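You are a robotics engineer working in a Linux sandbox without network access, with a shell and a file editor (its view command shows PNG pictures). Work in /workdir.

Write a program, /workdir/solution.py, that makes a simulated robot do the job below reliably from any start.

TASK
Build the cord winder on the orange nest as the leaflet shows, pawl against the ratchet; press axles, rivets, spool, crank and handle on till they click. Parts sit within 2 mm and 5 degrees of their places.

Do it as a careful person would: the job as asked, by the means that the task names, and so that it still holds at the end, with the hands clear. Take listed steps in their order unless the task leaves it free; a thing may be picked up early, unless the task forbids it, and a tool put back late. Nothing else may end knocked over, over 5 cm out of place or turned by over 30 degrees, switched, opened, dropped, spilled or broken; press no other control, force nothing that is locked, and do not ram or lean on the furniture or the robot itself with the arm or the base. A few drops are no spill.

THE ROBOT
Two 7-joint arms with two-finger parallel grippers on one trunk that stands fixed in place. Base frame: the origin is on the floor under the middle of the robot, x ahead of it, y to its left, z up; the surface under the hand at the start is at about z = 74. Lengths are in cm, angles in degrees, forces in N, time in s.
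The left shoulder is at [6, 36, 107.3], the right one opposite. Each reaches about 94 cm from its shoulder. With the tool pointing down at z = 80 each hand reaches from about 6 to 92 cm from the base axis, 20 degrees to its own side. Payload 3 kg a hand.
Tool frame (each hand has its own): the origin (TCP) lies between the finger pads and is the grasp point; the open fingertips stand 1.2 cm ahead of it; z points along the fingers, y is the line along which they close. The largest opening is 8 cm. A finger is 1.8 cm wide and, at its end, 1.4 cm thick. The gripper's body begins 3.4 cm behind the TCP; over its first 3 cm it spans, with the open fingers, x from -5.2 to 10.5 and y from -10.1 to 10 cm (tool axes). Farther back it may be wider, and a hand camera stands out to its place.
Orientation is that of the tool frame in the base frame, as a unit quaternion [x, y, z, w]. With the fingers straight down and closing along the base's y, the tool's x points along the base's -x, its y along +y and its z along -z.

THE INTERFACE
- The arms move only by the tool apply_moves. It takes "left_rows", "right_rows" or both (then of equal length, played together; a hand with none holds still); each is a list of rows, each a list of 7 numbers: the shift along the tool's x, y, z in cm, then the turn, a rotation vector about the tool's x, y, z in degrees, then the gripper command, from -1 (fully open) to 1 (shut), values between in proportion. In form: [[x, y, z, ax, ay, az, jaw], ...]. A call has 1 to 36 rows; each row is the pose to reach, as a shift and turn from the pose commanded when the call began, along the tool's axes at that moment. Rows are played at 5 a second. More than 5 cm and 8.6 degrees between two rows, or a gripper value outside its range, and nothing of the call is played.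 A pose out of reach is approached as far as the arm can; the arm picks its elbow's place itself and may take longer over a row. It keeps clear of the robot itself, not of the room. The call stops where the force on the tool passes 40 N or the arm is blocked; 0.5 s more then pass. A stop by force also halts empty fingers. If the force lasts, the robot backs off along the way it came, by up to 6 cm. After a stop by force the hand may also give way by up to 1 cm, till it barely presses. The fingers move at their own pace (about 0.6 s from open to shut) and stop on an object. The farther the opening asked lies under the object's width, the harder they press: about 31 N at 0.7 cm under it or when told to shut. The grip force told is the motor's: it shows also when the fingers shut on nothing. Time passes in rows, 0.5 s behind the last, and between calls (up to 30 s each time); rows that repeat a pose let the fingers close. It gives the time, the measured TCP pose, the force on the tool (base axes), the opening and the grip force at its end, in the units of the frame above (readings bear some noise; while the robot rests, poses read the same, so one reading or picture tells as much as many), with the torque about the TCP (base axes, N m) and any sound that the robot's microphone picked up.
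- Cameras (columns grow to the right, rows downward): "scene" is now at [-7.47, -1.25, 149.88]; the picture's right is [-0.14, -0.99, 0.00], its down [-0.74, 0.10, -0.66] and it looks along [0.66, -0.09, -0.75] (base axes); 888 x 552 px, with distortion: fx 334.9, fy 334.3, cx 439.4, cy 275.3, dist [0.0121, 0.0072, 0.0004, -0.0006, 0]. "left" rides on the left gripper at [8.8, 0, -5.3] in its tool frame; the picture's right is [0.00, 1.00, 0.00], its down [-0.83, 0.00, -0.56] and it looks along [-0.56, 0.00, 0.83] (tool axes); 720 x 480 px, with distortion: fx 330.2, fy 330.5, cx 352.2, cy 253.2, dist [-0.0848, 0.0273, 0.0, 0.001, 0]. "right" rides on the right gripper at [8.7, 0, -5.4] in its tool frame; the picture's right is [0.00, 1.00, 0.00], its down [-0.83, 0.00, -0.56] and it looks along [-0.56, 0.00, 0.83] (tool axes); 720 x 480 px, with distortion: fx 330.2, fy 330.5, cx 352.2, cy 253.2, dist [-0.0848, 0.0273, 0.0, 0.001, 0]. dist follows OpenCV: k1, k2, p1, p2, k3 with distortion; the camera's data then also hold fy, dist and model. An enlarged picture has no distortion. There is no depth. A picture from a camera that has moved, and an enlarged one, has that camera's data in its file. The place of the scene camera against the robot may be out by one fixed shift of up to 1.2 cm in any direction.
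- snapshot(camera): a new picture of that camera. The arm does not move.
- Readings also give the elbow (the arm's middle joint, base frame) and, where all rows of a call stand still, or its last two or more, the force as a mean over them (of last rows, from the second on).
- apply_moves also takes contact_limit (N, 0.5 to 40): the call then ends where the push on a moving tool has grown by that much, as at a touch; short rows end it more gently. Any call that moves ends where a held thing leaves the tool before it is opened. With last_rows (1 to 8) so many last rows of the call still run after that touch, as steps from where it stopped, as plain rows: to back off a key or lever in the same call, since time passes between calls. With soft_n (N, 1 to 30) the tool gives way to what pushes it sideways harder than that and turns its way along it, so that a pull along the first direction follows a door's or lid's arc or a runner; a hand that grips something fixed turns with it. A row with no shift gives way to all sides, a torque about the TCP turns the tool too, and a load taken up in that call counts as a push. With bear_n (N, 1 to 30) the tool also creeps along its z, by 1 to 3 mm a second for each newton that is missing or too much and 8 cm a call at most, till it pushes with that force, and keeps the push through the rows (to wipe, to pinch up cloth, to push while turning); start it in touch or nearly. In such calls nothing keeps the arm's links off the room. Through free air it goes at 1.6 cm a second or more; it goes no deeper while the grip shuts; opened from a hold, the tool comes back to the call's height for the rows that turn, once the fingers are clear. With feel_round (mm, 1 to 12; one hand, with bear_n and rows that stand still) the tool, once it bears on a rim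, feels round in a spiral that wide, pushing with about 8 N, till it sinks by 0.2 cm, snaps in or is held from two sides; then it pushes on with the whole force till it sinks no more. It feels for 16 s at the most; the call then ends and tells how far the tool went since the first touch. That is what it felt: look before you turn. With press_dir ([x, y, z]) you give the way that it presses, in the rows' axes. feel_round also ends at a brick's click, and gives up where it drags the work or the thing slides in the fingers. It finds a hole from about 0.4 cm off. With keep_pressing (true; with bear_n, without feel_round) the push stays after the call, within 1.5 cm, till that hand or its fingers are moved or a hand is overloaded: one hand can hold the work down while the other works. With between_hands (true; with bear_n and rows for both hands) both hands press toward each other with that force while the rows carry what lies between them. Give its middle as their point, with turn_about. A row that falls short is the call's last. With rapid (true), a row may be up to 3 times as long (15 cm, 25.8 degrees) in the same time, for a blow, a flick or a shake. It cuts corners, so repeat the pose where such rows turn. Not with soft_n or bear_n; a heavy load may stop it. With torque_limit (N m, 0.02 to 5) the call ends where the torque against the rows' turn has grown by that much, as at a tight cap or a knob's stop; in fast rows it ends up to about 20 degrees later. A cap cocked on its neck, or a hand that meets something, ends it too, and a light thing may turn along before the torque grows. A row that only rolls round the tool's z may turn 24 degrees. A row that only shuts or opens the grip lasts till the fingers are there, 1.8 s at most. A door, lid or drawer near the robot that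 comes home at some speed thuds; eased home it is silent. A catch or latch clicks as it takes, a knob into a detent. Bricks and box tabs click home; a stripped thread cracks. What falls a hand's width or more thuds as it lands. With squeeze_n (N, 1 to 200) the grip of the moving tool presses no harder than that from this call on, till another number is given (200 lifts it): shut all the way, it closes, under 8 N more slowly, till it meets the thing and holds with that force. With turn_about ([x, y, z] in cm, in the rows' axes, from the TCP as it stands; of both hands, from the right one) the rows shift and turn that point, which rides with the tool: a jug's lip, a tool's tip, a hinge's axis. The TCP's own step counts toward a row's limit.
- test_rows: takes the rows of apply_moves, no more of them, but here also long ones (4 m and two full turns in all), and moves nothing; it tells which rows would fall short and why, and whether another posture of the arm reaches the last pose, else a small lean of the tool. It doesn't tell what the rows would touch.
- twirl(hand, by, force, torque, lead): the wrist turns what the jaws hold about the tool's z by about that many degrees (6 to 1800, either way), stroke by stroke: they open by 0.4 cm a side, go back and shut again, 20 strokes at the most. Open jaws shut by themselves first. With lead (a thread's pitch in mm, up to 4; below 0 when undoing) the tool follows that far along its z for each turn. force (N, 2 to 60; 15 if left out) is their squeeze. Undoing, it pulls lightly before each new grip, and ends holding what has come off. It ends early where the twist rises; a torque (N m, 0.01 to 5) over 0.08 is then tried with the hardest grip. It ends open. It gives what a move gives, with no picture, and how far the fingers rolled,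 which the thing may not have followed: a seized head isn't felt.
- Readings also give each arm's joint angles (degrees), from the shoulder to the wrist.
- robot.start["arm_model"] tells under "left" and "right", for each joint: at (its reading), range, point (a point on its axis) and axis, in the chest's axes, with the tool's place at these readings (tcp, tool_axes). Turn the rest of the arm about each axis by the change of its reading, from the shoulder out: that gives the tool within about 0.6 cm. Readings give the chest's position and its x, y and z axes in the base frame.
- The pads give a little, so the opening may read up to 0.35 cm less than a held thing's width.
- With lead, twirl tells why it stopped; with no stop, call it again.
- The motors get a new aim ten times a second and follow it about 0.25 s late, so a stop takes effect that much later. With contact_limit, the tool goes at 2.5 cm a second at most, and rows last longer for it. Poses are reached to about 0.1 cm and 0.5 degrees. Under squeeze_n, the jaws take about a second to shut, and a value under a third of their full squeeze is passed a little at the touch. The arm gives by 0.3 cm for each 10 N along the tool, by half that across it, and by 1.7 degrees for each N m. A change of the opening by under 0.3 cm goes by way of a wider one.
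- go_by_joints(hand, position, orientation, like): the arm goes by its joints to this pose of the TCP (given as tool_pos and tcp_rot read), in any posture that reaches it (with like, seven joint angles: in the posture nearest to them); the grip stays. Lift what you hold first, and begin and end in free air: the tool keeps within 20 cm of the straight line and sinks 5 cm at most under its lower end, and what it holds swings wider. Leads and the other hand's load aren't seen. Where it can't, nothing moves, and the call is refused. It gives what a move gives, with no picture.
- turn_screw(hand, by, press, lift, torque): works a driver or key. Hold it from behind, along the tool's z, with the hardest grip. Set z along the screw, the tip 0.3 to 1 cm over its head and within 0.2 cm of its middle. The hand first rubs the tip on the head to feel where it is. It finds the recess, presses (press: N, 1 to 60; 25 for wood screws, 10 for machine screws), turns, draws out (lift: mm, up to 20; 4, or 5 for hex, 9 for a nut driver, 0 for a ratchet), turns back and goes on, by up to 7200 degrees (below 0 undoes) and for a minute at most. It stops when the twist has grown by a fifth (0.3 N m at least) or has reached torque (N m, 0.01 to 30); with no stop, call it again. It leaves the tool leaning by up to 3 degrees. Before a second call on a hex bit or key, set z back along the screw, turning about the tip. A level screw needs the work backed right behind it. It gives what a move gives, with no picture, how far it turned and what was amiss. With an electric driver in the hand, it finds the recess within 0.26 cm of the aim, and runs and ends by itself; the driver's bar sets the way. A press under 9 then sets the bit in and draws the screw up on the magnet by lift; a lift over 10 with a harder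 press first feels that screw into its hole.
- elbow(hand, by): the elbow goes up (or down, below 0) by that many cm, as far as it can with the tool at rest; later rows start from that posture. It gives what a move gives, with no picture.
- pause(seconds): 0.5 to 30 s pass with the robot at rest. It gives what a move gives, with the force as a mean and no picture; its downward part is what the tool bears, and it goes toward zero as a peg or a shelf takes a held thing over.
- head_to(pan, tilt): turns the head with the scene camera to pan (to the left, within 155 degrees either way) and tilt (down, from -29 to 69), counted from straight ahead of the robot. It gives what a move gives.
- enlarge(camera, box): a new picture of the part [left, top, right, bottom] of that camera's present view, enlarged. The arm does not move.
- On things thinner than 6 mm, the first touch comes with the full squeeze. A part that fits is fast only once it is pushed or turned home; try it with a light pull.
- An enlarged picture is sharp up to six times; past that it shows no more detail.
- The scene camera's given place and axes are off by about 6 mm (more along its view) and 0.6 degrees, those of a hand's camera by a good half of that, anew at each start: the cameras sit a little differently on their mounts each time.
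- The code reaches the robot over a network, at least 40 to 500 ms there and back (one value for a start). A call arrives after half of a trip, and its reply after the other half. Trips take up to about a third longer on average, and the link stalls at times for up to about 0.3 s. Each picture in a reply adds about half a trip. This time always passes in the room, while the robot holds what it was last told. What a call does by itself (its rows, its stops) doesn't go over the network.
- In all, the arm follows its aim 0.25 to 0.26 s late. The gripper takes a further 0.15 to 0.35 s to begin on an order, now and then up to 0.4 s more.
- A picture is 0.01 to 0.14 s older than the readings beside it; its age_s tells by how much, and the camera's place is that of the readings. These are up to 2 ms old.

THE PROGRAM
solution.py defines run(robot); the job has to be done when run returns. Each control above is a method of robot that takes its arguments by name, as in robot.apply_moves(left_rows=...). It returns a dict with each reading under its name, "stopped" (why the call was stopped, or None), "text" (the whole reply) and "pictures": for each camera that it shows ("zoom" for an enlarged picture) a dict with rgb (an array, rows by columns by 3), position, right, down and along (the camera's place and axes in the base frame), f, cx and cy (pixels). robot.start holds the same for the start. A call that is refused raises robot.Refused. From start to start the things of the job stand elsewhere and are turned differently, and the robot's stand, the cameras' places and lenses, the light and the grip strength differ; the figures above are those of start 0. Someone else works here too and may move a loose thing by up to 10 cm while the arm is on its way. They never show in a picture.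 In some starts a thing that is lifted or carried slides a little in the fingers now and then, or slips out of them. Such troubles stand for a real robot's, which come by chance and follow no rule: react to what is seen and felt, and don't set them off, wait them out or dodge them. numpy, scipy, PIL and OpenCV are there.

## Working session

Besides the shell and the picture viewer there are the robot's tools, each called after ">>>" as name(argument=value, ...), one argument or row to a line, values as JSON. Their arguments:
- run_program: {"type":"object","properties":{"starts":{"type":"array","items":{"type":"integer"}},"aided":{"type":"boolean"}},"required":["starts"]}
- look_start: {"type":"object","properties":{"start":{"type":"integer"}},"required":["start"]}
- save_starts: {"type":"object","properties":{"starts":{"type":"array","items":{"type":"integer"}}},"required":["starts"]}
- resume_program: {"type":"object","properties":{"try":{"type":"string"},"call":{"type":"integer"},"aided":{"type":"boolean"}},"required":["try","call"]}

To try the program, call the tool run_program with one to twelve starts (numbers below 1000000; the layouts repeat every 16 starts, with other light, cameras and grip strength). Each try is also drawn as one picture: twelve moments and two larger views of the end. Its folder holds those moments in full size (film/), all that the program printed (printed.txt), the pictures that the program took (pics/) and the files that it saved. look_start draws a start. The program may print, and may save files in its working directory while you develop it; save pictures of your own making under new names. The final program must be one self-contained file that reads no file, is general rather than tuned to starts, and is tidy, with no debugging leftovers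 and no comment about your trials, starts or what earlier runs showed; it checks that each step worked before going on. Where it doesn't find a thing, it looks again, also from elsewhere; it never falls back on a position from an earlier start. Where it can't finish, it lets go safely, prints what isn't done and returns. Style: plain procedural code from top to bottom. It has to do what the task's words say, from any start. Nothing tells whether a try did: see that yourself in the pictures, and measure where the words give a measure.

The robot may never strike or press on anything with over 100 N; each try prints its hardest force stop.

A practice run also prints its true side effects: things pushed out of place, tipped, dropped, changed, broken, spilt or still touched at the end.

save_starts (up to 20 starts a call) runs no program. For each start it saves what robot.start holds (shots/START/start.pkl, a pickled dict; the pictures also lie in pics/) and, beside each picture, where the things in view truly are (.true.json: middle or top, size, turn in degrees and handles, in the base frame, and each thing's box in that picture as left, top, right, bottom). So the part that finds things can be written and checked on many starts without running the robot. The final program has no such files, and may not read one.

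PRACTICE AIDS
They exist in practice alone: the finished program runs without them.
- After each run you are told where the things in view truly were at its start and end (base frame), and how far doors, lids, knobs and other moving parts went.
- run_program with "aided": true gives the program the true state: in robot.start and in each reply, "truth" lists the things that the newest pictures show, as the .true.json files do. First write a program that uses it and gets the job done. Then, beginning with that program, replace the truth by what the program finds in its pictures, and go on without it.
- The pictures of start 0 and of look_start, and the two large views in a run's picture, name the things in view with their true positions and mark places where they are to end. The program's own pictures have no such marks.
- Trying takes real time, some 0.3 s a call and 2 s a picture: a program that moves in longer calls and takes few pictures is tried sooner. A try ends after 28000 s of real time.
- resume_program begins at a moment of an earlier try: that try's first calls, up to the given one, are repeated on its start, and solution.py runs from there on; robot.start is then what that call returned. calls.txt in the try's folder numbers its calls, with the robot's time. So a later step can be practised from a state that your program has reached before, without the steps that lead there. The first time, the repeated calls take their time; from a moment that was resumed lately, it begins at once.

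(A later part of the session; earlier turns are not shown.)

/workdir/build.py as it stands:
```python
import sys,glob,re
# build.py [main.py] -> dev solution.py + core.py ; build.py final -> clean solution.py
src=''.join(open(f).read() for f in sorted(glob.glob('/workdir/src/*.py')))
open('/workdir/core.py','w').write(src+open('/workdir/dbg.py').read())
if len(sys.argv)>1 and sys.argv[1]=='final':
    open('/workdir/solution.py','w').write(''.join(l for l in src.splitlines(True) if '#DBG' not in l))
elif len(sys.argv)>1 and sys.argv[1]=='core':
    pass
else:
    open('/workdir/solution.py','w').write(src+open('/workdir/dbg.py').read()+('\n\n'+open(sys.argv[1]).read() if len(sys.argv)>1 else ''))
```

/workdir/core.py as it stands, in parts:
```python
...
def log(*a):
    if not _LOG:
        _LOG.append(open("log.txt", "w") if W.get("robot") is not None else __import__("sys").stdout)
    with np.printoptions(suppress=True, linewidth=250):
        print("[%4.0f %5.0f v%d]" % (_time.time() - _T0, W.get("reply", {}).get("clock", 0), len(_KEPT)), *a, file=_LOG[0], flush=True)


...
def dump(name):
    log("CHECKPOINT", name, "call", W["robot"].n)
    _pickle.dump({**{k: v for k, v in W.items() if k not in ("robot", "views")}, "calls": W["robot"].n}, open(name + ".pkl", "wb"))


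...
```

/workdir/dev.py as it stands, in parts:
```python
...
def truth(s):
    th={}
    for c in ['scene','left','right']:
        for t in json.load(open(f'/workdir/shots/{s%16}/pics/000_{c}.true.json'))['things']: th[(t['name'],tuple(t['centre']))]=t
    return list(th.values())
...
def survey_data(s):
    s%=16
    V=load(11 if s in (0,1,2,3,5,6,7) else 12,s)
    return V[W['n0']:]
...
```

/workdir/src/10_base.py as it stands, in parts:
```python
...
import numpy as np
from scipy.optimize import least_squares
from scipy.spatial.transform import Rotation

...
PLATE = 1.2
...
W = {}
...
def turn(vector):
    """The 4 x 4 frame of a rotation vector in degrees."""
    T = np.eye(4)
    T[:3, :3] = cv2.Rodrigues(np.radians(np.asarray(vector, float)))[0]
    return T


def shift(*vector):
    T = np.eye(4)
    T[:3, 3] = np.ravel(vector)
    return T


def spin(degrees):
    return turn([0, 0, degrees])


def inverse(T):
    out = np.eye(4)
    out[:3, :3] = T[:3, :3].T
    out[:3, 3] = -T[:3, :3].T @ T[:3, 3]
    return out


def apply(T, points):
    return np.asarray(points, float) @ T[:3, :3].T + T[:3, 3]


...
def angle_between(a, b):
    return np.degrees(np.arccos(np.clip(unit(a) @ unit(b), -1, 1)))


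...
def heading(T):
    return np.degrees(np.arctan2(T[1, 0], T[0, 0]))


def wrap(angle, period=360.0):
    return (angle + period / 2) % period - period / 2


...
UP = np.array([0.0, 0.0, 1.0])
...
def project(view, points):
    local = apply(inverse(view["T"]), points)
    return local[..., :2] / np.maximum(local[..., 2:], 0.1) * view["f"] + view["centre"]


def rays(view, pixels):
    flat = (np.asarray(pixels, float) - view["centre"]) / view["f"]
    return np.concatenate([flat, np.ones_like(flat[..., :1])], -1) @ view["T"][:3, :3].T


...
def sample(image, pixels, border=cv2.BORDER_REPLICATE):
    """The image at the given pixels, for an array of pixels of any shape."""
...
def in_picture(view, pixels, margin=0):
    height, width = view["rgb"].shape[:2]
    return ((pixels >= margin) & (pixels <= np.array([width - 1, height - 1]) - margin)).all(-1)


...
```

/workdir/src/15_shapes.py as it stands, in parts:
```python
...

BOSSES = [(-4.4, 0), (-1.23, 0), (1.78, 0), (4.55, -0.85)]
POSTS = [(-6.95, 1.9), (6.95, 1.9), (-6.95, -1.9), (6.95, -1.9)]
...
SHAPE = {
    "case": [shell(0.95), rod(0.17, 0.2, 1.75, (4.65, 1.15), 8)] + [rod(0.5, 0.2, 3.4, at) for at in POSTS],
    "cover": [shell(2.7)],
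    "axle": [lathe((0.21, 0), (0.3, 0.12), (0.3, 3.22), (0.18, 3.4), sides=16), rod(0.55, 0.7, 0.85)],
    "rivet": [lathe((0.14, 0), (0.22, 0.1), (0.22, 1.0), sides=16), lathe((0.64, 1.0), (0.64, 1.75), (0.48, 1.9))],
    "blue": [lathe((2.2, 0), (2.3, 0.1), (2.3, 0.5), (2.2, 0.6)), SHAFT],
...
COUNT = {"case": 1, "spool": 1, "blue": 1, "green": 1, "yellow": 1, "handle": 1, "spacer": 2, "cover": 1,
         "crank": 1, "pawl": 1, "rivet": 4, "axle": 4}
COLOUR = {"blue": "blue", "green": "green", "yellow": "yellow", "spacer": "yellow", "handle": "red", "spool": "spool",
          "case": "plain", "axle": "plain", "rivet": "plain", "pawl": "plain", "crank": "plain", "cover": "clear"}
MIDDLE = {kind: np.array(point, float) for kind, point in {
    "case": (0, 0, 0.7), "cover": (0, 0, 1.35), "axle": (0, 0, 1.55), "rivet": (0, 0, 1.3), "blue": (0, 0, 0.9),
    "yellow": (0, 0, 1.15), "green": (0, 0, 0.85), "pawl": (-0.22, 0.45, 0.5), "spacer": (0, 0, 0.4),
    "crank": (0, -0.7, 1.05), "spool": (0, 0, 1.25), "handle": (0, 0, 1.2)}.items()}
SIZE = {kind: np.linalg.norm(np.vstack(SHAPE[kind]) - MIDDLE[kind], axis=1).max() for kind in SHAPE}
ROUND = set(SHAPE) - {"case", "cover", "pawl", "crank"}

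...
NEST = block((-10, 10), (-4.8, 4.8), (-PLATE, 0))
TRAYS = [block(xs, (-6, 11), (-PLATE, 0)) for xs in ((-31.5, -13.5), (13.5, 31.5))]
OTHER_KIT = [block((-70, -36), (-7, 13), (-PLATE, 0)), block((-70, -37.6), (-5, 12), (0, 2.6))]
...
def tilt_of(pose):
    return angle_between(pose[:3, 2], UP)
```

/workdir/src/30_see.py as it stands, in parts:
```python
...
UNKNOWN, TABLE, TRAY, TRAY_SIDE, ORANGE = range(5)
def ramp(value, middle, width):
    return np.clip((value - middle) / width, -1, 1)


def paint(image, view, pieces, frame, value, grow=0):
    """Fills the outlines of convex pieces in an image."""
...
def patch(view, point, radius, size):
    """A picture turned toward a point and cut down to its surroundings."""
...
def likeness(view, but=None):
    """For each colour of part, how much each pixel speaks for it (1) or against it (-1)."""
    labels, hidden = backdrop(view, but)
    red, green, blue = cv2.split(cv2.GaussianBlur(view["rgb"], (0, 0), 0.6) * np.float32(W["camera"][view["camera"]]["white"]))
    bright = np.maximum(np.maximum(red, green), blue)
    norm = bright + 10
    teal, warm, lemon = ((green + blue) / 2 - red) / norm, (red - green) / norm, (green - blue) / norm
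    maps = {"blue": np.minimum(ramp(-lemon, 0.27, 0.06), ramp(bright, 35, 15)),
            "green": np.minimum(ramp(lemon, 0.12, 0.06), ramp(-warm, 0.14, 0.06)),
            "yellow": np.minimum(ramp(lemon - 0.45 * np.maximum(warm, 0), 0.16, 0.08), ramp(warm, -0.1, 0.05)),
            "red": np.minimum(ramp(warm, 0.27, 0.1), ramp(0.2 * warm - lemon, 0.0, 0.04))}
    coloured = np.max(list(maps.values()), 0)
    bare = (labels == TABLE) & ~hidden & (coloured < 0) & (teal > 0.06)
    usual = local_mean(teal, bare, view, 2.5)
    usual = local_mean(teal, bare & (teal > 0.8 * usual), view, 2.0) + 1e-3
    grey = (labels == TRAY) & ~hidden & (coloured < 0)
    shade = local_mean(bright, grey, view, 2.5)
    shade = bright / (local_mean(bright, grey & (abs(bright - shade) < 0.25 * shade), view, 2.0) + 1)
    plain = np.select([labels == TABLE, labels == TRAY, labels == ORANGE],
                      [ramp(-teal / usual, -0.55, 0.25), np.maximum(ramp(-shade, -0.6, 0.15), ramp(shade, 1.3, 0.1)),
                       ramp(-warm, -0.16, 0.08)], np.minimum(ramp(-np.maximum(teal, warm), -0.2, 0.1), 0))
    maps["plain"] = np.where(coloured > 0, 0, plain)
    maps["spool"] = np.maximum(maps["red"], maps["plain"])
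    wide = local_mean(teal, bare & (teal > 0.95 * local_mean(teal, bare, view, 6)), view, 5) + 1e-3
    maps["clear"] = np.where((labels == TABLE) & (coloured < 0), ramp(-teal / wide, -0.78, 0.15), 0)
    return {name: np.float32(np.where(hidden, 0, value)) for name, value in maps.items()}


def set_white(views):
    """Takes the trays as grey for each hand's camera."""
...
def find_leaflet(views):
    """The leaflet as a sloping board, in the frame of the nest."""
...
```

View /workdir/pics/a.png

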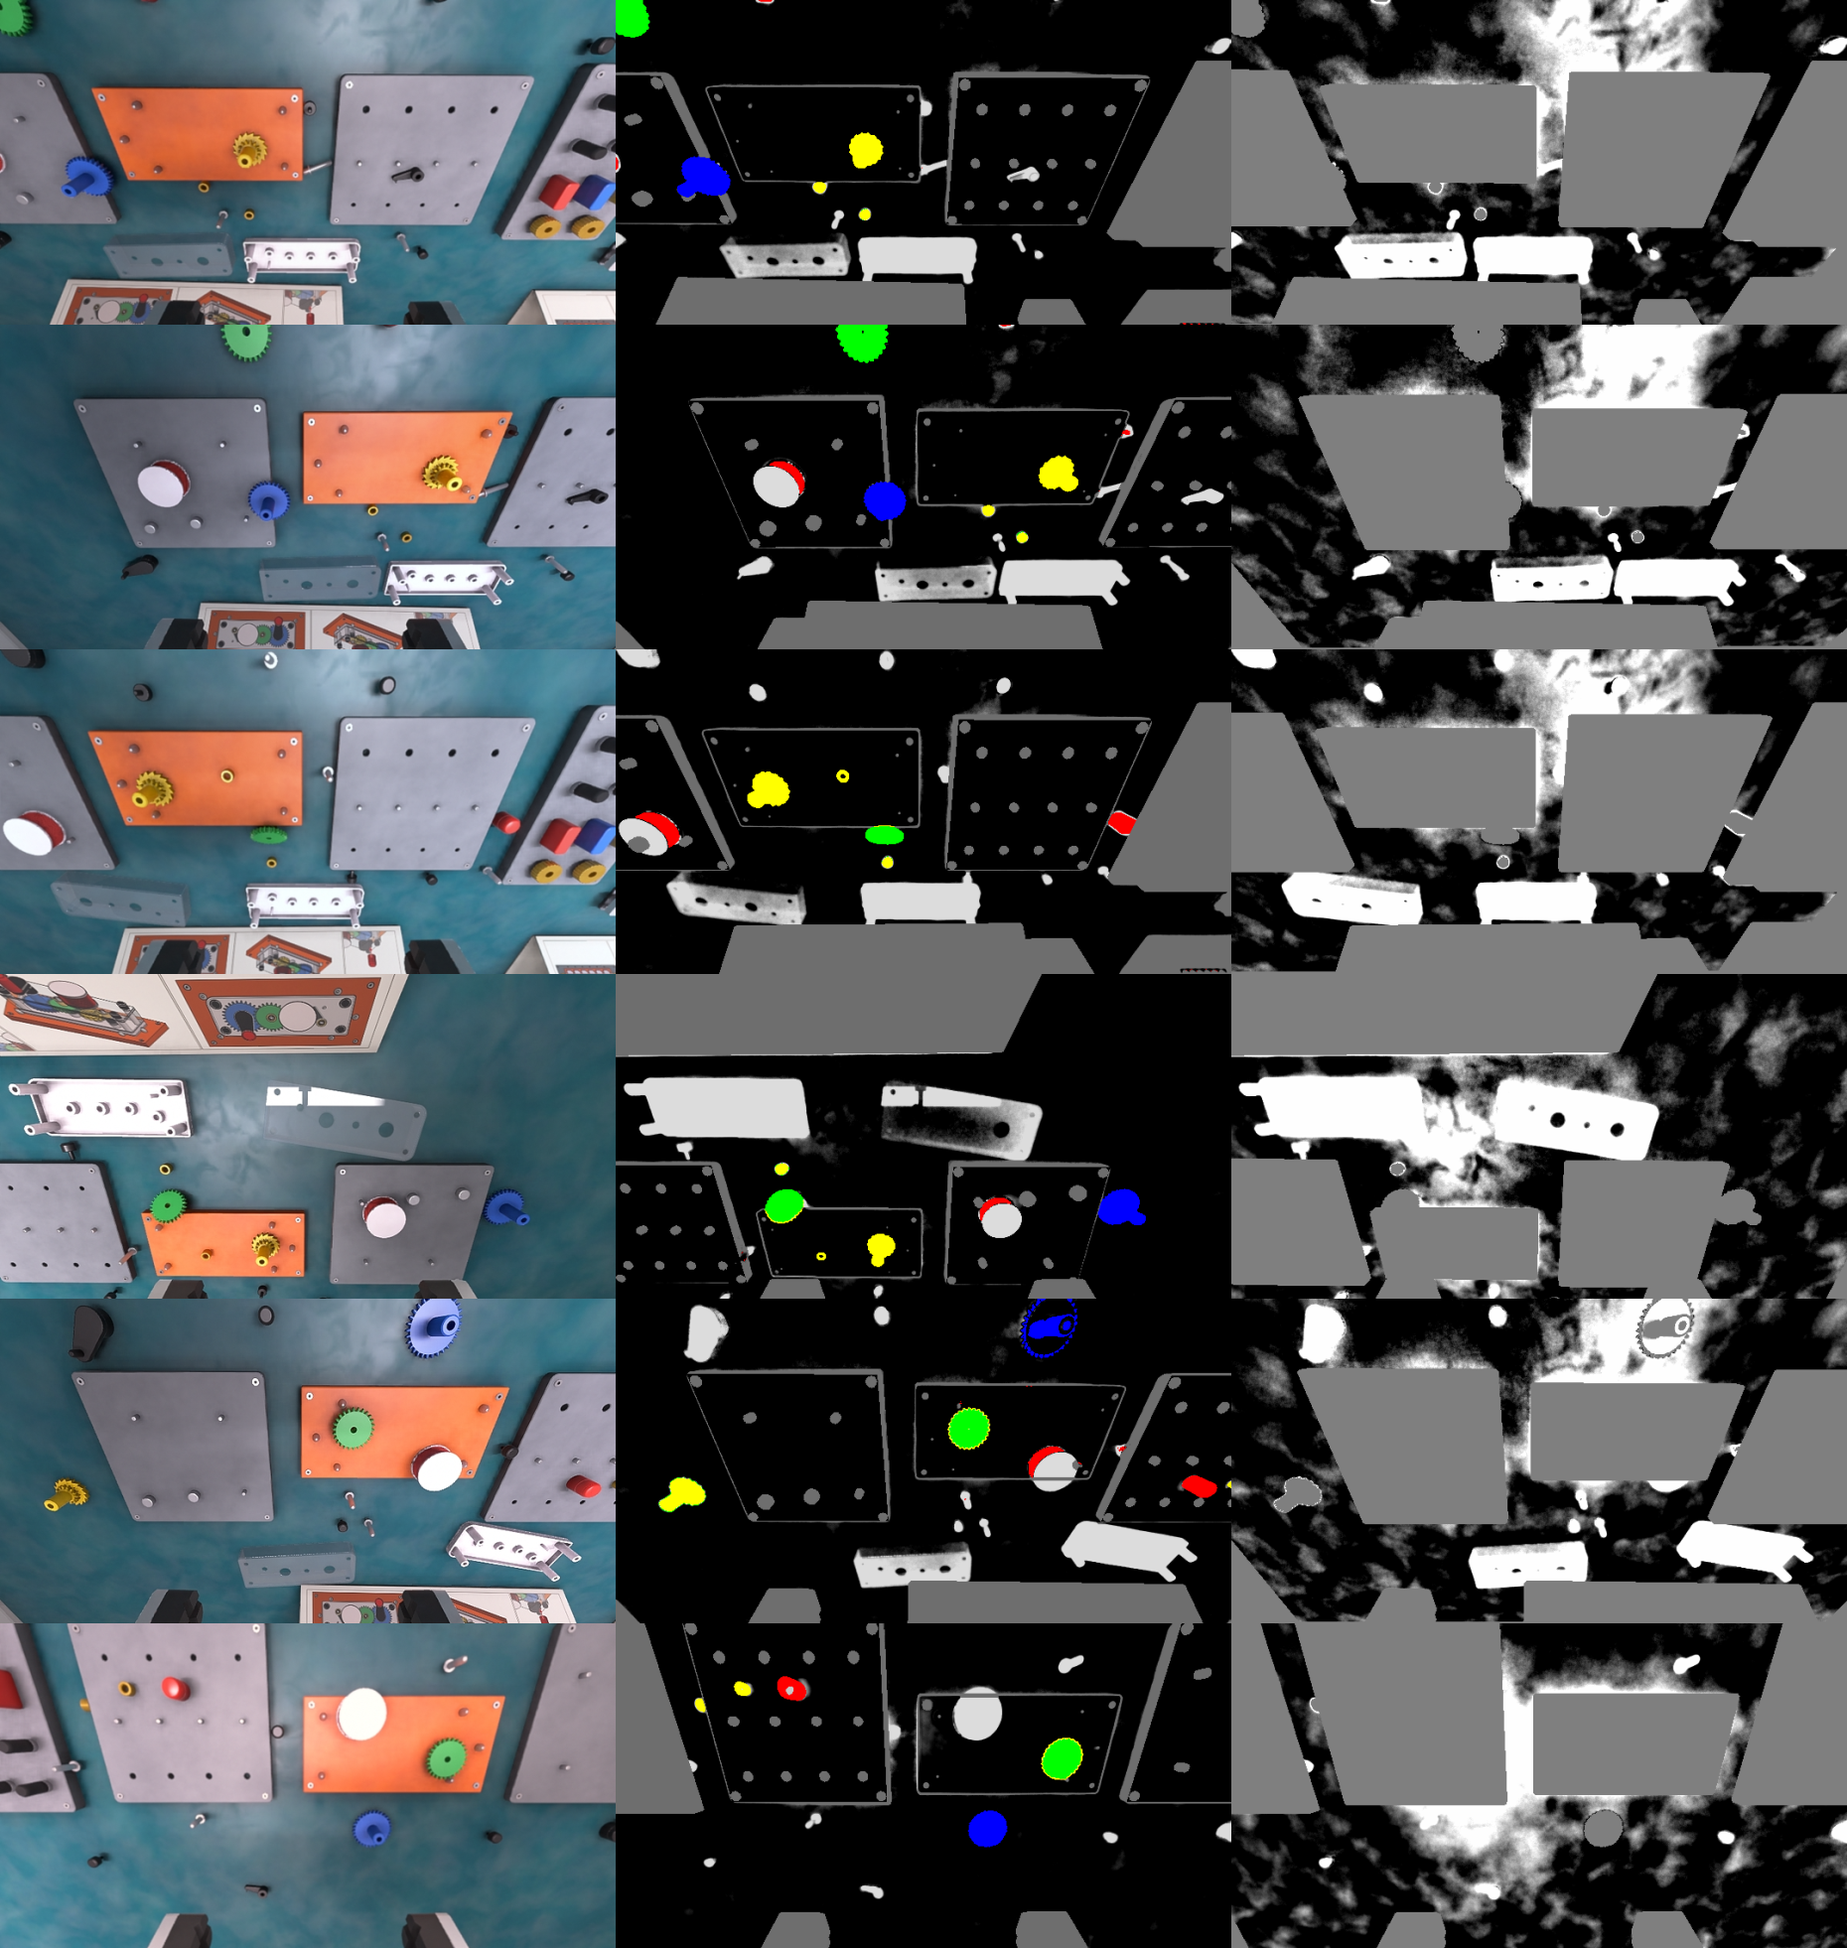

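```bash
cd /workdir; python3 - <<'EOF'
s=open('/workdir/src/30_see.py').read()
s=s.replace('''ramp(-lemon, 0.27, 0.06), ramp(bright, 35, 15))''','''ramp(0.45 * np.minimum(warm, 0) - lemon, 0.13, 0.05), ramp(bright, 35, 15))''')
s=s.replace('''    maps["plain"] = np.where(coloured > 0, 0, plain)
''','''    ray = rays(view, np.stack(np.meshgrid(*map(np.arange, labels.shape[::-1])), -1))
    slant = np.hypot(ray[..., 0], ray[..., 1]) / abs(ray[..., 2])
    maps["plain"] = np.where((coloured > 0) | ((labels == TRAY) & (slant < 0.25) & (plain < 0)), 0, plain)
''').replace('''np.where((labels == TABLE) & (coloured < 0), ramp(-teal / wide, -0.78, 0.15), 0)''','''np.where((labels == TABLE) & (coloured < 0) & (slant > 0.4), ramp(-teal / wide, -0.76, 0.15), 0)''')
open('/workdir/src/30_see.py','w').write(s)
s=open('/workdir/src/10_base.py').read()
s=s.replace("from scipy.optimize import least_squares\n","from scipy import ndimage\nfrom scipy.optimize import least_squares\nfrom scipy.spatial import ConvexHull\n")
open('/workdir/src/10_base.py','w').write(s)
s=open('/workdir/src/15_shapes.py').read()
s=s.replace('''BOSSES = ''','''def skin(pieces, spacing):
    """Points spread over the faces of convex pieces."""
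    points = []
    for piece in pieces:
        for a, b, c in piece[ConvexHull(piece).simplices]:
            count = int(np.ceil(max(map(np.linalg.norm, (b - a, c - a, c - b))) / spacing * 1.3))
            i, j = np.tril_indices(count + 1)
            points.append(a + np.outer(i - j, b - a) / count + np.outer(j, c - a) / count)
    points = np.vstack(points)
    return points[np.unique(np.floor(points / spacing * 1.5), axis=0, return_index=True)[1]]


BOSSES = ''').replace('''ROUND = set(''','''SKIN = {kind: skin(SHAPE[kind], 0.15 + 0.012 * SIZE[kind]) for kind in SHAPE}
ROUND = set(''')
open('/workdir/src/15_shapes.py','w').write(s)
EOF
cat > src/35_fit.py <<'EOF'


# ---------------------------------------------------------------- fitting shapes to pictures

def behind_plates(view, points):
    """Which points a plate hides from a camera."""
    into_nest = inverse(W["nest"])
    points, eye = apply(into_nest, points), apply(into_nest, view["T"][:3, 3])
    crossing = (points + (eye - points) * points[:, 2:] / (points[:, 2:] - eye[2]))[:, :2]
    over = [((crossing > plate[0, :2] - 0.1) & (crossing < plate[-1, :2] + 0.1)).all(1)
            for plate in (NEST, *TRAYS, OTHER_KIT[0])]
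    return (points[:, 2] < -0.15) & np.any(over, 0)


def outline(view, pieces, pose, count):
    """Points on the visible outline of a shape, with their pixels and outward normals, and the shape's mask."""
    into_camera = inverse(view["T"]) @ pose
    mask, starts, ends = np.zeros(view["rgb"].shape[:2], np.uint8), [], []
    for piece in pieces:
        local = apply(into_camera, piece)
        pixels = local[:, :2] / local[:, 2:] * view["f"] + view["centre"]
        order = cv2.convexHull(np.float32(pixels), returnPoints=False)[:, 0]
        cv2.fillConvexPoly(mask, np.int32(np.round(pixels[order] * 16)), 1, shift=4)
        starts.append(local[order])
        ends.append(local[np.r_[order[1:], order[0]]])
    starts, ends = np.vstack(starts), np.vstack(ends)
    runs = ends[:, :2] / ends[:, 2:] - starts[:, :2] / starts[:, 2:]
    lengths = np.linalg.norm(runs, axis=1) + 1e-12
    along = np.interp((np.arange(count) + 0.5) / count * lengths.sum(), np.r_[0, np.cumsum(lengths)], np.arange(len(runs) + 1))
    edge = along.astype(int)
    local = starts[edge] + (ends - starts)[edge] * (along - edge)[:, None]
    normals = runs[edge, ::-1] * [1, -1] / lengths[edge, None]
    pixels = local[:, :2] / local[:, 2:] * view["f"] + view["centre"]
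    points = apply(view["T"], local)
    keep_these = (sample(mask, pixels + 2 * normals) == 0) & in_picture(view, pixels, 2) & ~behind_plates(view, points)
    return points[keep_these], pixels[keep_these], normals[keep_these], mask


def edge_offsets(view, pixels, normals, reach, sharp):
    """How far out from each outline point the picture shows the part's edge, in pixels, and how clearly."""
    span, width = int(np.ceil(reach / view["cell"])), max(2, int(round(min(reach, 0.22) / view["cell"])))
    lines = pixels[:, None] + normals[:, None] * (np.arange(-span - width, span + width) + 0.5)[:, None]
    sums = np.pad(np.cumsum(sample(view["like"], lines, cv2.BORDER_CONSTANT), 1), ((0, 0), (1, 0))) / width
    inner, outer = sums[:, width:-width] - sums[:, :-2 * width], sums[:, 2 * width:] - sums[:, width:-width]
    response = np.sqrt(np.clip(inner + 0.05, 0, 1) * np.clip(0.05 - outer, 0, 1)) - 0.05
    if sharp:
        colours = sample(view["smooth"], lines)
        steps = np.linalg.norm(np.diff(colours, axis=1), axis=2)[:, width - 1:2 * span + width] * view["grain"]
        free = sample(view["free"], lines[:, width - 1:2 * span + width], cv2.BORDER_CONSTANT) > 0.99
        response = (np.maximum(response, 0) + 0.4 * (inner > -0.5) * (outer < 0.5)) * steps / (steps + 0.4) * free
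    offsets = np.arange(-span, span + 1)
    response = np.maximum(response, 0) * np.exp(-0.5 * (offsets / span) ** 2)
    best = np.clip(response.argmax(1), 1, 2 * span - 1)
    before, peak, after = (response[np.arange(len(best)), best + k] for k in (-1, 0, 1))
    return offsets[best] + np.clip((before - after) / (2 * (before - 2 * peak + after) - 1e-9), -1, 1), peak


def fit(kind, pose, views, reaches, freedom=np.eye(6), pieces=None, sharp=False):
    """Moves a pose till the shape's outline lies on the part's edges; freedom spans the shifts and turns allowed."""
    pieces = pieces or SHAPE[kind]
    for reach in reaches:
        pivot, slopes, gaps, weights = apply(pose, MIDDLE[kind]), [], [], []
        for view in views:
            points, pixels, normals, _ = outline(view, pieces, pose, 100 + 25 * int(SIZE[kind]) + 12 * len(pieces))
            if len(points):
                offsets, clear = edge_offsets(view, pixels, normals, reach, sharp)
                depth = (points - view["T"][:3, 3]) @ view["T"][:3, 2]
                outward = np.c_[normals, -(normals * (pixels - view["centre"])).sum(1) / view["f"]] @ view["T"][:3, :3].T
                slopes.append(np.c_[outward, np.cross(points - pivot, outward) / SIZE[kind]] @ freedom.T)
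                gaps.append(offsets * depth / view["f"])
                weights.append(clear)
        if not slopes:
            break
        slopes, gaps, weights = np.vstack(slopes), np.concatenate(gaps), np.concatenate(weights)
        step = np.zeros(len(freedom))
        for _ in range(3):
            trust = weights / (1 + ((gaps - slopes @ step) / (0.3 * reach)) ** 2)
            step = np.linalg.solve((slopes.T * trust) @ slopes + 0.3 * np.eye(len(step)), (slopes.T * trust) @ gaps)
        step = step @ freedom
        pose = shift(pivot + step[:3]) @ turn(np.degrees(step[3:] / SIZE[kind])) @ shift(-pivot) @ pose
    return pose


def agreement(kind, pose, views, pieces=None):
    """How well a shape at a pose covers what looks like the part, and nothing else (0 to 1)."""
    body = apply(pose, SKIN[kind][::1 + len(SKIN[kind]) // 300])
    hits = misses = 1e-9
    for view in views:
        mask = paint(np.zeros(view["like"].shape, np.uint8), view, pieces or SHAPE[kind], pose, 1)
        near = cv2.dilate(mask, np.ones((2 * int(0.7 / view["cell"]) + 1,) * 2, np.uint8)) > mask
        inside = view["like"][mask > 0]
        against = np.maximum(-inside, 0).sum() - len(inside) * behind_plates(view, body).mean()
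        hits += np.maximum(inside, 0).sum() * view["cell"] ** 2
        misses += (max(against, 0) + np.maximum(view["like"][near], 0).sum() + 0.05 * len(inside)) * view["cell"] ** 2
    return hits / (hits + misses)


def patches(kind, point, views, cell, slack=1.2, but=None):
    """The surroundings of a point in some pictures, prepared for the fit of a part."""
    radius = SIZE[kind] + slack + 0.6
    out = [patch(view, point, radius, int(2 * radius / cell)) for view in views]
    for view in out:
        maps = likeness(view, but)
        view["like"], view["free"] = maps[COLOUR[kind]], maps["free"]
        view["smooth"] = cv2.GaussianBlur(np.sqrt(np.float32(view["rgb"])), (0, 0), 0.8 * view["grain"])
    return out


def attitudes(kind):
    """The ways in which a part may lie, as turns."""
    spins = [0] if kind in ROUND else range(0, 360, 30)
    out = [spin(angle) for angle in spins]
    if kind in ("case", "cover"):
        return [spin(angle) for angle in range(0, 360, 10)]
    if kind != "spacer":
        out += [spin(angle) @ turn([180, 0, 0]) for angle in spins]
    if kind in ROUND:
        tilts = {"axle": (65, 95), "blue": (30, 65, 120), "yellow": (30, 70, 110), "green": (30, 65)}.get(kind, (35, 90))
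        return out + [spin(angle) @ turn([tilt, 0, 0]) for tilt in tilts for angle in range(0, 360, 30 if tilt > 40 else 60)]
    arm = spin(-24 if kind == "pawl" else 180)
    return out + [spin(angle) @ turn(tip) @ arm for tip in ([0, 90, 0], [0, -90, 0], [-24, 0, 0]) for angle in spins]


def level_under(point):
    """The height of the table or the plate under a point."""
    x, y, _ = apply(inverse(W["nest"]), point)
    on_plate = any(p[0, 0] < x < p[-1, 0] and p[0, 1] < y < p[-1, 1] for p in (NEST, *TRAYS, OTHER_KIT[0]))
    return W["table"] + PLATE * on_plate


def implausibility(kind, pose):
    """How far a pose sinks into the bench or floats over it, in cm."""
    points = apply(inverse(W["nest"]) @ pose, SKIN[kind])
    gaps = points[:, 2] + PLATE
    for plate in (NEST, *TRAYS):
        outside = np.maximum(plate[0] - points, points - plate[-1])
        gaps = np.minimum(gaps, outside.max(1))
    return max(-gaps.min(), min(gaps.min(), 0.5))


def search(kind, point, views, tries=4):
    """The best pose of a part whose middle is near a point, and its agreement."""
    rough = []
    for attitude in attitudes(kind):
        pose = shift(point) @ attitude @ shift(-MIDDLE[kind])
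        rough.append((agreement(kind, pose, views), pose))
    rough.sort(key=lambda entry: -entry[0])
    poses = [attitudes(kind)[0]] * (kind in ROUND)
    poses = [shift(point) @ pose @ shift(-MIDDLE[kind]) for pose in poses] + [pose for _, pose in rough[:3 * tries]]
    poses = [fit(kind, pose, views, (0.7, 0.4), np.eye(6)[[0, 1, 2, 5]]) for pose in poses]
    poses.sort(key=lambda pose: -agreement(kind, pose, views))
    freedom = np.eye(6)[[0, 1, 2, 5]] if kind in ("case", "cover") else np.eye(6)
    poses = [fit(kind, pose, views, (0.5, 0.3, 0.3, 0.2, 0.15), freedom) for pose in poses[:tries]]
    return max(((agreement(kind, pose, views) - 0.3 * max(implausibility(kind, pose) - 0.1, 0), pose) for pose in poses),
               key=lambda entry: entry[0])
EOF
cat > src/40_survey.py <<'EOF'


# ---------------------------------------------------------------- finding the parts

def lumps(views, colour):
    """The middles and volumes of what all pictures agree to have a colour, largest first."""
    cell, heights = 0.2, np.arange(0.25, 4.3, 0.4)
    pros, cons = np.zeros((2, len(heights), 331, 501), np.float32)
    for view in views:
        if view["maps"][colour].max() > 0:
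            for layer, height in enumerate(heights):
                frame = W["nest"] @ shift(0, -3, height - PLATE)
                corners = np.float32([[0, 0], [500, 0], [0, 330], [500, 330]])
                toward = apply(inverse(view["T"]) @ frame, np.c_[corners[:3] * cell - [50, 33], np.zeros(3)])
                camera = np.array([[view["f"], 0, view["centre"][0]], [0, view["f"], view["centre"][1]], [0, 0, 1]])
                warp = camera @ np.c_[(toward[1] - toward[0]) / 500, (toward[2] - toward[0]) / 330, toward[0]]
                like = view["maps"][colour] * (1 if height > PLATE else view["maps"]["open"])
                seen = cv2.warpPerspective(like, warp, (501, 331), flags=cv2.INTER_LINEAR | cv2.WARP_INVERSE_MAP)
                pros[layer] += np.maximum(seen, 0)
                cons[layer] += np.maximum(-seen, 0)
    labels, count = ndimage.label((pros > 1.5) & (pros > 4 * cons), np.ones((3, 3, 3)))
    found = []
    for index, box in enumerate(ndimage.find_objects(labels)):
        layers, rows, columns = (np.argwhere(labels[box] == index + 1) + [axis.start for axis in box]).T
        points = apply(W["nest"], np.c_[columns * cell - 50, rows * cell - 36, heights[layers] - PLATE])
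        if len(points) >= 6:
            found.append(points)
    return sorted(found, key=len, reverse=True)


def best_views(views, point, count=4):
    """The pictures that show a point best, from different sides."""
    chosen = []
    usable = [view for view in views if in_picture(view, project(view, point), 8)
              and sample(view["maps"]["free"], project(view, point[None]))[0] > 0.5]

    def worth(view):
        ray = point - view["T"][:3, 3]
        apart = min([angle_between(ray, point - other["T"][:3, 3]) for other in chosen] + [45])
        return apart / 45 - np.linalg.norm(ray) / 40 - 0.5 * (angle_between(ray, -UP) < 15)

    while usable and len(chosen) < count:
        chosen.append(usable.pop(int(np.argmax([worth(view) for view in usable]))))
    return chosen


def lacking(kind):
    return [part for part in W["parts"] if part["kind"] == kind and part["pose"] is None]


def identify(views, kinds, colour):
    """Gives the lumps of one colour to those parts of some kinds that have no known place."""
    kinds = [kind for kind in kinds if lacking(kind)]
    if not kinds:
        return
    for view in views:
        view["maps"] = likeness(view)
    offers = []
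    for index, points in enumerate(lumps(views, colour)[:sum(COUNT[kind] for kind in kinds) + 4]):
        point, volume = points.mean(0), len(points) * 0.016
        own = best_views(views, point)
        for kind in kinds:
            least, most = VOLUME[kind]
            if least < volume < most and len(own) > 1:
                point[2] = level_under(point) + MIDDLE[kind][2] if kind in ("case", "cover") else points[:, 2].mean()
                score, pose = search(kind, point, patches(kind, point, own, 0.05 + 0.005 * SIZE[kind]), 3)
                log("offer", kind, np.round(point, 1), round(volume, 1), round(score, 2), round(tilt_of(pose)))  #DBG
                offers.append((score, index, kind, pose))
    taken = set()
    for score, index, kind, pose in sorted(offers, key=lambda offer: -offer[0]):
        if score > 0.4 and index not in taken and lacking(kind):
            lacking(kind)[0].update(pose=pose, score=score)
            taken.add(index)


def find_parts(views):
    for kinds, colour in ((["blue"], "blue"), (["green"], "green"), (["yellow", "spacer"], "yellow"),
                          (["spool", "handle"], "red"), (["case"], "plain"), (["cover"], "clear"),
                          (["crank", "pawl", "rivet", "axle"], "plain")):
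        identify(views, kinds, colour)


VOLUME = {"case": (30, 400), "cover": (60, 900), "blue": (5, 80), "green": (4, 60), "yellow": (5, 60), "spacer": (0.09, 5),
          "spool": (0.3, 90), "handle": (1, 20), "crank": (1.5, 40), "pawl": (0.2, 9), "rivet": (0.09, 6), "axle": (0.09, 6)}
EOF
python3 - <<'EOF'
s=open('/workdir/src/30_see.py').read()
s=s.replace('''    return {name: np.float32(np.where(hidden, 0, value))''','''    maps["free"], maps["open"] = 1, (labels != TRAY) & (labels != ORANGE)
    return {name: np.float32(np.where(hidden, 0, value))''')
open('/workdir/src/30_see.py','w').write(s)
EOF
cat > ev_survey.py <<'EOF'
from dev import *
import sys
NAME={'white gear case':'case','clear gear cover':'cover','blue drive gear':'blue','green idler gear':'green','yellow ratchet gear':'yellow','long black pawl':'pawl','brass spacer':'spacer','steel axle':'axle','black push rivet':'rivet'}
quiet=len(sys.argv)>2
if quiet: core.log=lambda *a:None
for s in map(int,sys.argv[1:]):
    V=survey_data(s); t=time.time(); W['table']=W['nest'][2,3]-PLATE
    W['parts']=[{'kind':k,'pose':None} for k in COUNT for _ in range(COUNT[k])]
    set_white(V); find_leaflet(V); find_parts(V)
    out=[]
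    for th in truth(s):
        k=NAME.get(th['name'])
        if not k: continue
        def c(p):
            P=np.vstack(SHAPE[k]); return apply(p['pose'],(P.min(0)+P.max(0))/2)
        ps=[p for p in W['parts'] if p['kind']==k and p['pose'] is not None]
        if not ps: out.append(f'{k} MISSING'); continue
        p=min(ps,key=lambda p:np.linalg.norm(c(p)-th['centre'])); e=np.linalg.norm(c(p)-th['centre'])
        dt=tilt_of(p['pose'])-th['tilt']
        if k=='spacer': dt=min(tilt_of(p['pose']),180-tilt_of(p['pose']))-min(th['tilt'],180-th['tilt'])
        dy=0 if k in ROUND else wrap(heading(p['pose'])-th['yaw'])
        if e>0.3 or abs(dt)>12 or abs(dy)>8 or p['score']<0.6: out.append(f"{k}@{th['centre'][:2]} e{e:.1f} tilt{th['tilt']}{dt:+.0f} yaw{dy:+.0f} s{p['score']:.2f}")
    for p in W['parts']:
        if p['kind'] in('crank','spool','handle'): out.append(p['kind'][:2]+(' MISSING' if p['pose'] is None else f" {tilt_of(p['pose']):.0f} {p['score']:.2f}"))
    print(s,f'{time.time()-t:.0f}s','; '.join(out),flush=True)
    pickle.dump({k:v for k,v in W.items() if k!='robot'},open(f'pics/W{s}.pkl','wb'))
EOF
python3 build.py core; python3 ev_survey.py 9 | cut -c1-300
```

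```text
[   4   125 v0] offer blue [ 68.2 -22.1  76. ] 42.4 0.92 1
[   6   125 v0] offer green [ 53.1 -23.1  75.2] 27.7 0.89 8
[   7   125 v0] offer yellow [64.9 -4.  76.4] 17.8 0.9 0
[   8   125 v0] offer spacer [ 69.9 -10.2  74.6] 1.2 0.79 13
[   8   125 v0] offer spacer [73.9 -5.3 74.6] 1.1 0.81 11
[  10   125 v0] offer spool [ 51.9 -11.1  75.3] 6.9 0.29 84
[  10   125 v0] offer handle [ 51.9 -11.1  75.3] 6.9 0.86 1
[  12   125 v0] offer case [30.6 -9.8 74.7] 325.7 0.19 0
[  12   125 v0] offer case [80.7  1.3 74.7] 291.9 0.92 0
[  12   125 v0] offer case [ 80.6 -16.1  74.7] 175.9 0.56 0
[  13   125 v0] offer case [ 65.7 -33.   75.9] 45.4 0.34 0
[  13   125 v0] offer case [ 30.8 -53.2  74.7] 33.5 0.23 0
[  15   125 v0] offer cover [ 80.2 -15.8  75.4] 389.6 0.85 0
[  15   125 v0] offer cover [ 30.9 -10.7  75.4] 380.8 0.24 0
[  16   125 v0] offer crank [ 30.8 -53.2  75.8] 33.5 0.67 168
[  17   125 v0] offer crank [30.9 35.8 75.8] 32.0 0.65 166
[  17   125 v0] offer crank [ 78.2 -40.6  75.1] 13.9 0.81 168
[  17   125 v0] offer crank [86.9 -3.7 75.1] 3.5 0.32 22
[  18   125 v0] offer pawl [86.9 -3.7 75.1] 3.5 0.4 83
[  18   125 v0] offer rivet [86.9 -3.7 75.1] 3.5 0.24 85
[  18   125 v0] offer axle [86.9 -3.7 75.1] 3.5 0.39 76
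[  18   125 v0] offer crank [67.7 13.7 75.8] 2.3 0.61 87
[  19   125 v0] offer pawl [67.7 13.7 75.8] 2.3 0.78 4
[  19   125 v0] offer rivet [67.7 13.7 75.8] 2.3 0.61 168
[  19   125 v0] offer axle [67.7 13.7 75.8] 2.3 0.52 98
[  19   125 v0] offer crank [77.4 14.7 75.5] 1.9 0.19 87
[  20   125 v0] offer pawl [77.4 14.7 75.5] 1.9 0.4 15
[  20   125 v0] offer rivet [77.4 14.7 75.5] 1.9 0.53 12
[  20   125 v0] offer axle [77.4 14.7 75.5] 1.9 0.86 1
[  20   125 v0] offer crank [ 86.2 -27.5  75. ] 1.8 0.35 8
[  21   125 v0] offer pawl [ 86.2 -27.5  75. ] 1.8 0.48 84
[  21   125 v0] offer rivet [ 86.2 -27.5  75. ] 1.8 0.37 87
[  21   125 v0] offer axle [ 86.2 -27.5  75. ] 1.8 0.46 108
[  21   125 v0] offer crank [67.4  3.  74.5] 1.8 0.28 81
[  22   125 v0] offer pawl [67.4  3.  74.5] 1.8 0.64 92
[  22   125 v0] offer rivet [67.4  3.  74.5] 1.8 0.54 91
[  22   125 v0] offer axle [67.4  3.  74.5] 1.8 0.83 97
[  23   125 v0] offer crank [73.8 -8.5 75.5] 1.8 0.12 85
[  23   125 v0] offer pawl [73.8 -8.5 75.5] 1.8 0.42 12
[  23   125 v0] offer rivet [73.8 -8.5 75.5] 1.8 0.54 4
[  23   125 v0] offer axle [73.8 -8.5 75.5] 1.8 0.83 1
[  24   125 v0] offer pawl [ 86.4 -21.5  75. ] 1.4 0.4 83
[  24   125 v0] offer rivet [ 86.4 -21.5  75. ] 1.4 0.27 97
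[  24   125 v0] offer axle [ 86.4 -21.5  75. ] 1.4 0.38 103
[  24   125 v0] offer pawl [ 86.6 -15.1  75. ] 1.2 0.4 84
[  24   125 v0] offer rivet [ 86.6 -15.1  75. ] 1.2 0.26 91
[  25   125 v0] offer axle [ 86.6 -15.1  75. ] 1.2 0.4 70
[  25   125 v0] offer pawl [55.8 27.3 75.6] 1.1 0.46 164
[  25   125 v0] offer rivet [55.8 27.3 75.6] 1.1 0.55 36
[  25   125 v0] offer axle [55.8 27.3 75.6] 1.1 0.45 62
9 25s spacer@[69.9, -10.2] e0.2 tilt0+13 yaw+0 s0.79; axle@[43.0, 6.7] e24.7 tilt0+97 yaw+0 s0.83; rivet@[55.6, 27.4] e0.3 tilt0+36 yaw+0 s0.55; rivet@[52.1, 12.4] e15.5 tilt0+36 yaw+0 s0.55; rivet@[61.0, 2.2] e26.0 tilt180-144 yaw+0 s0.55; rivet@[79.8, 18.1] e26.3 tilt0+36 yaw+0 s0.55; sp MISSING; 
```

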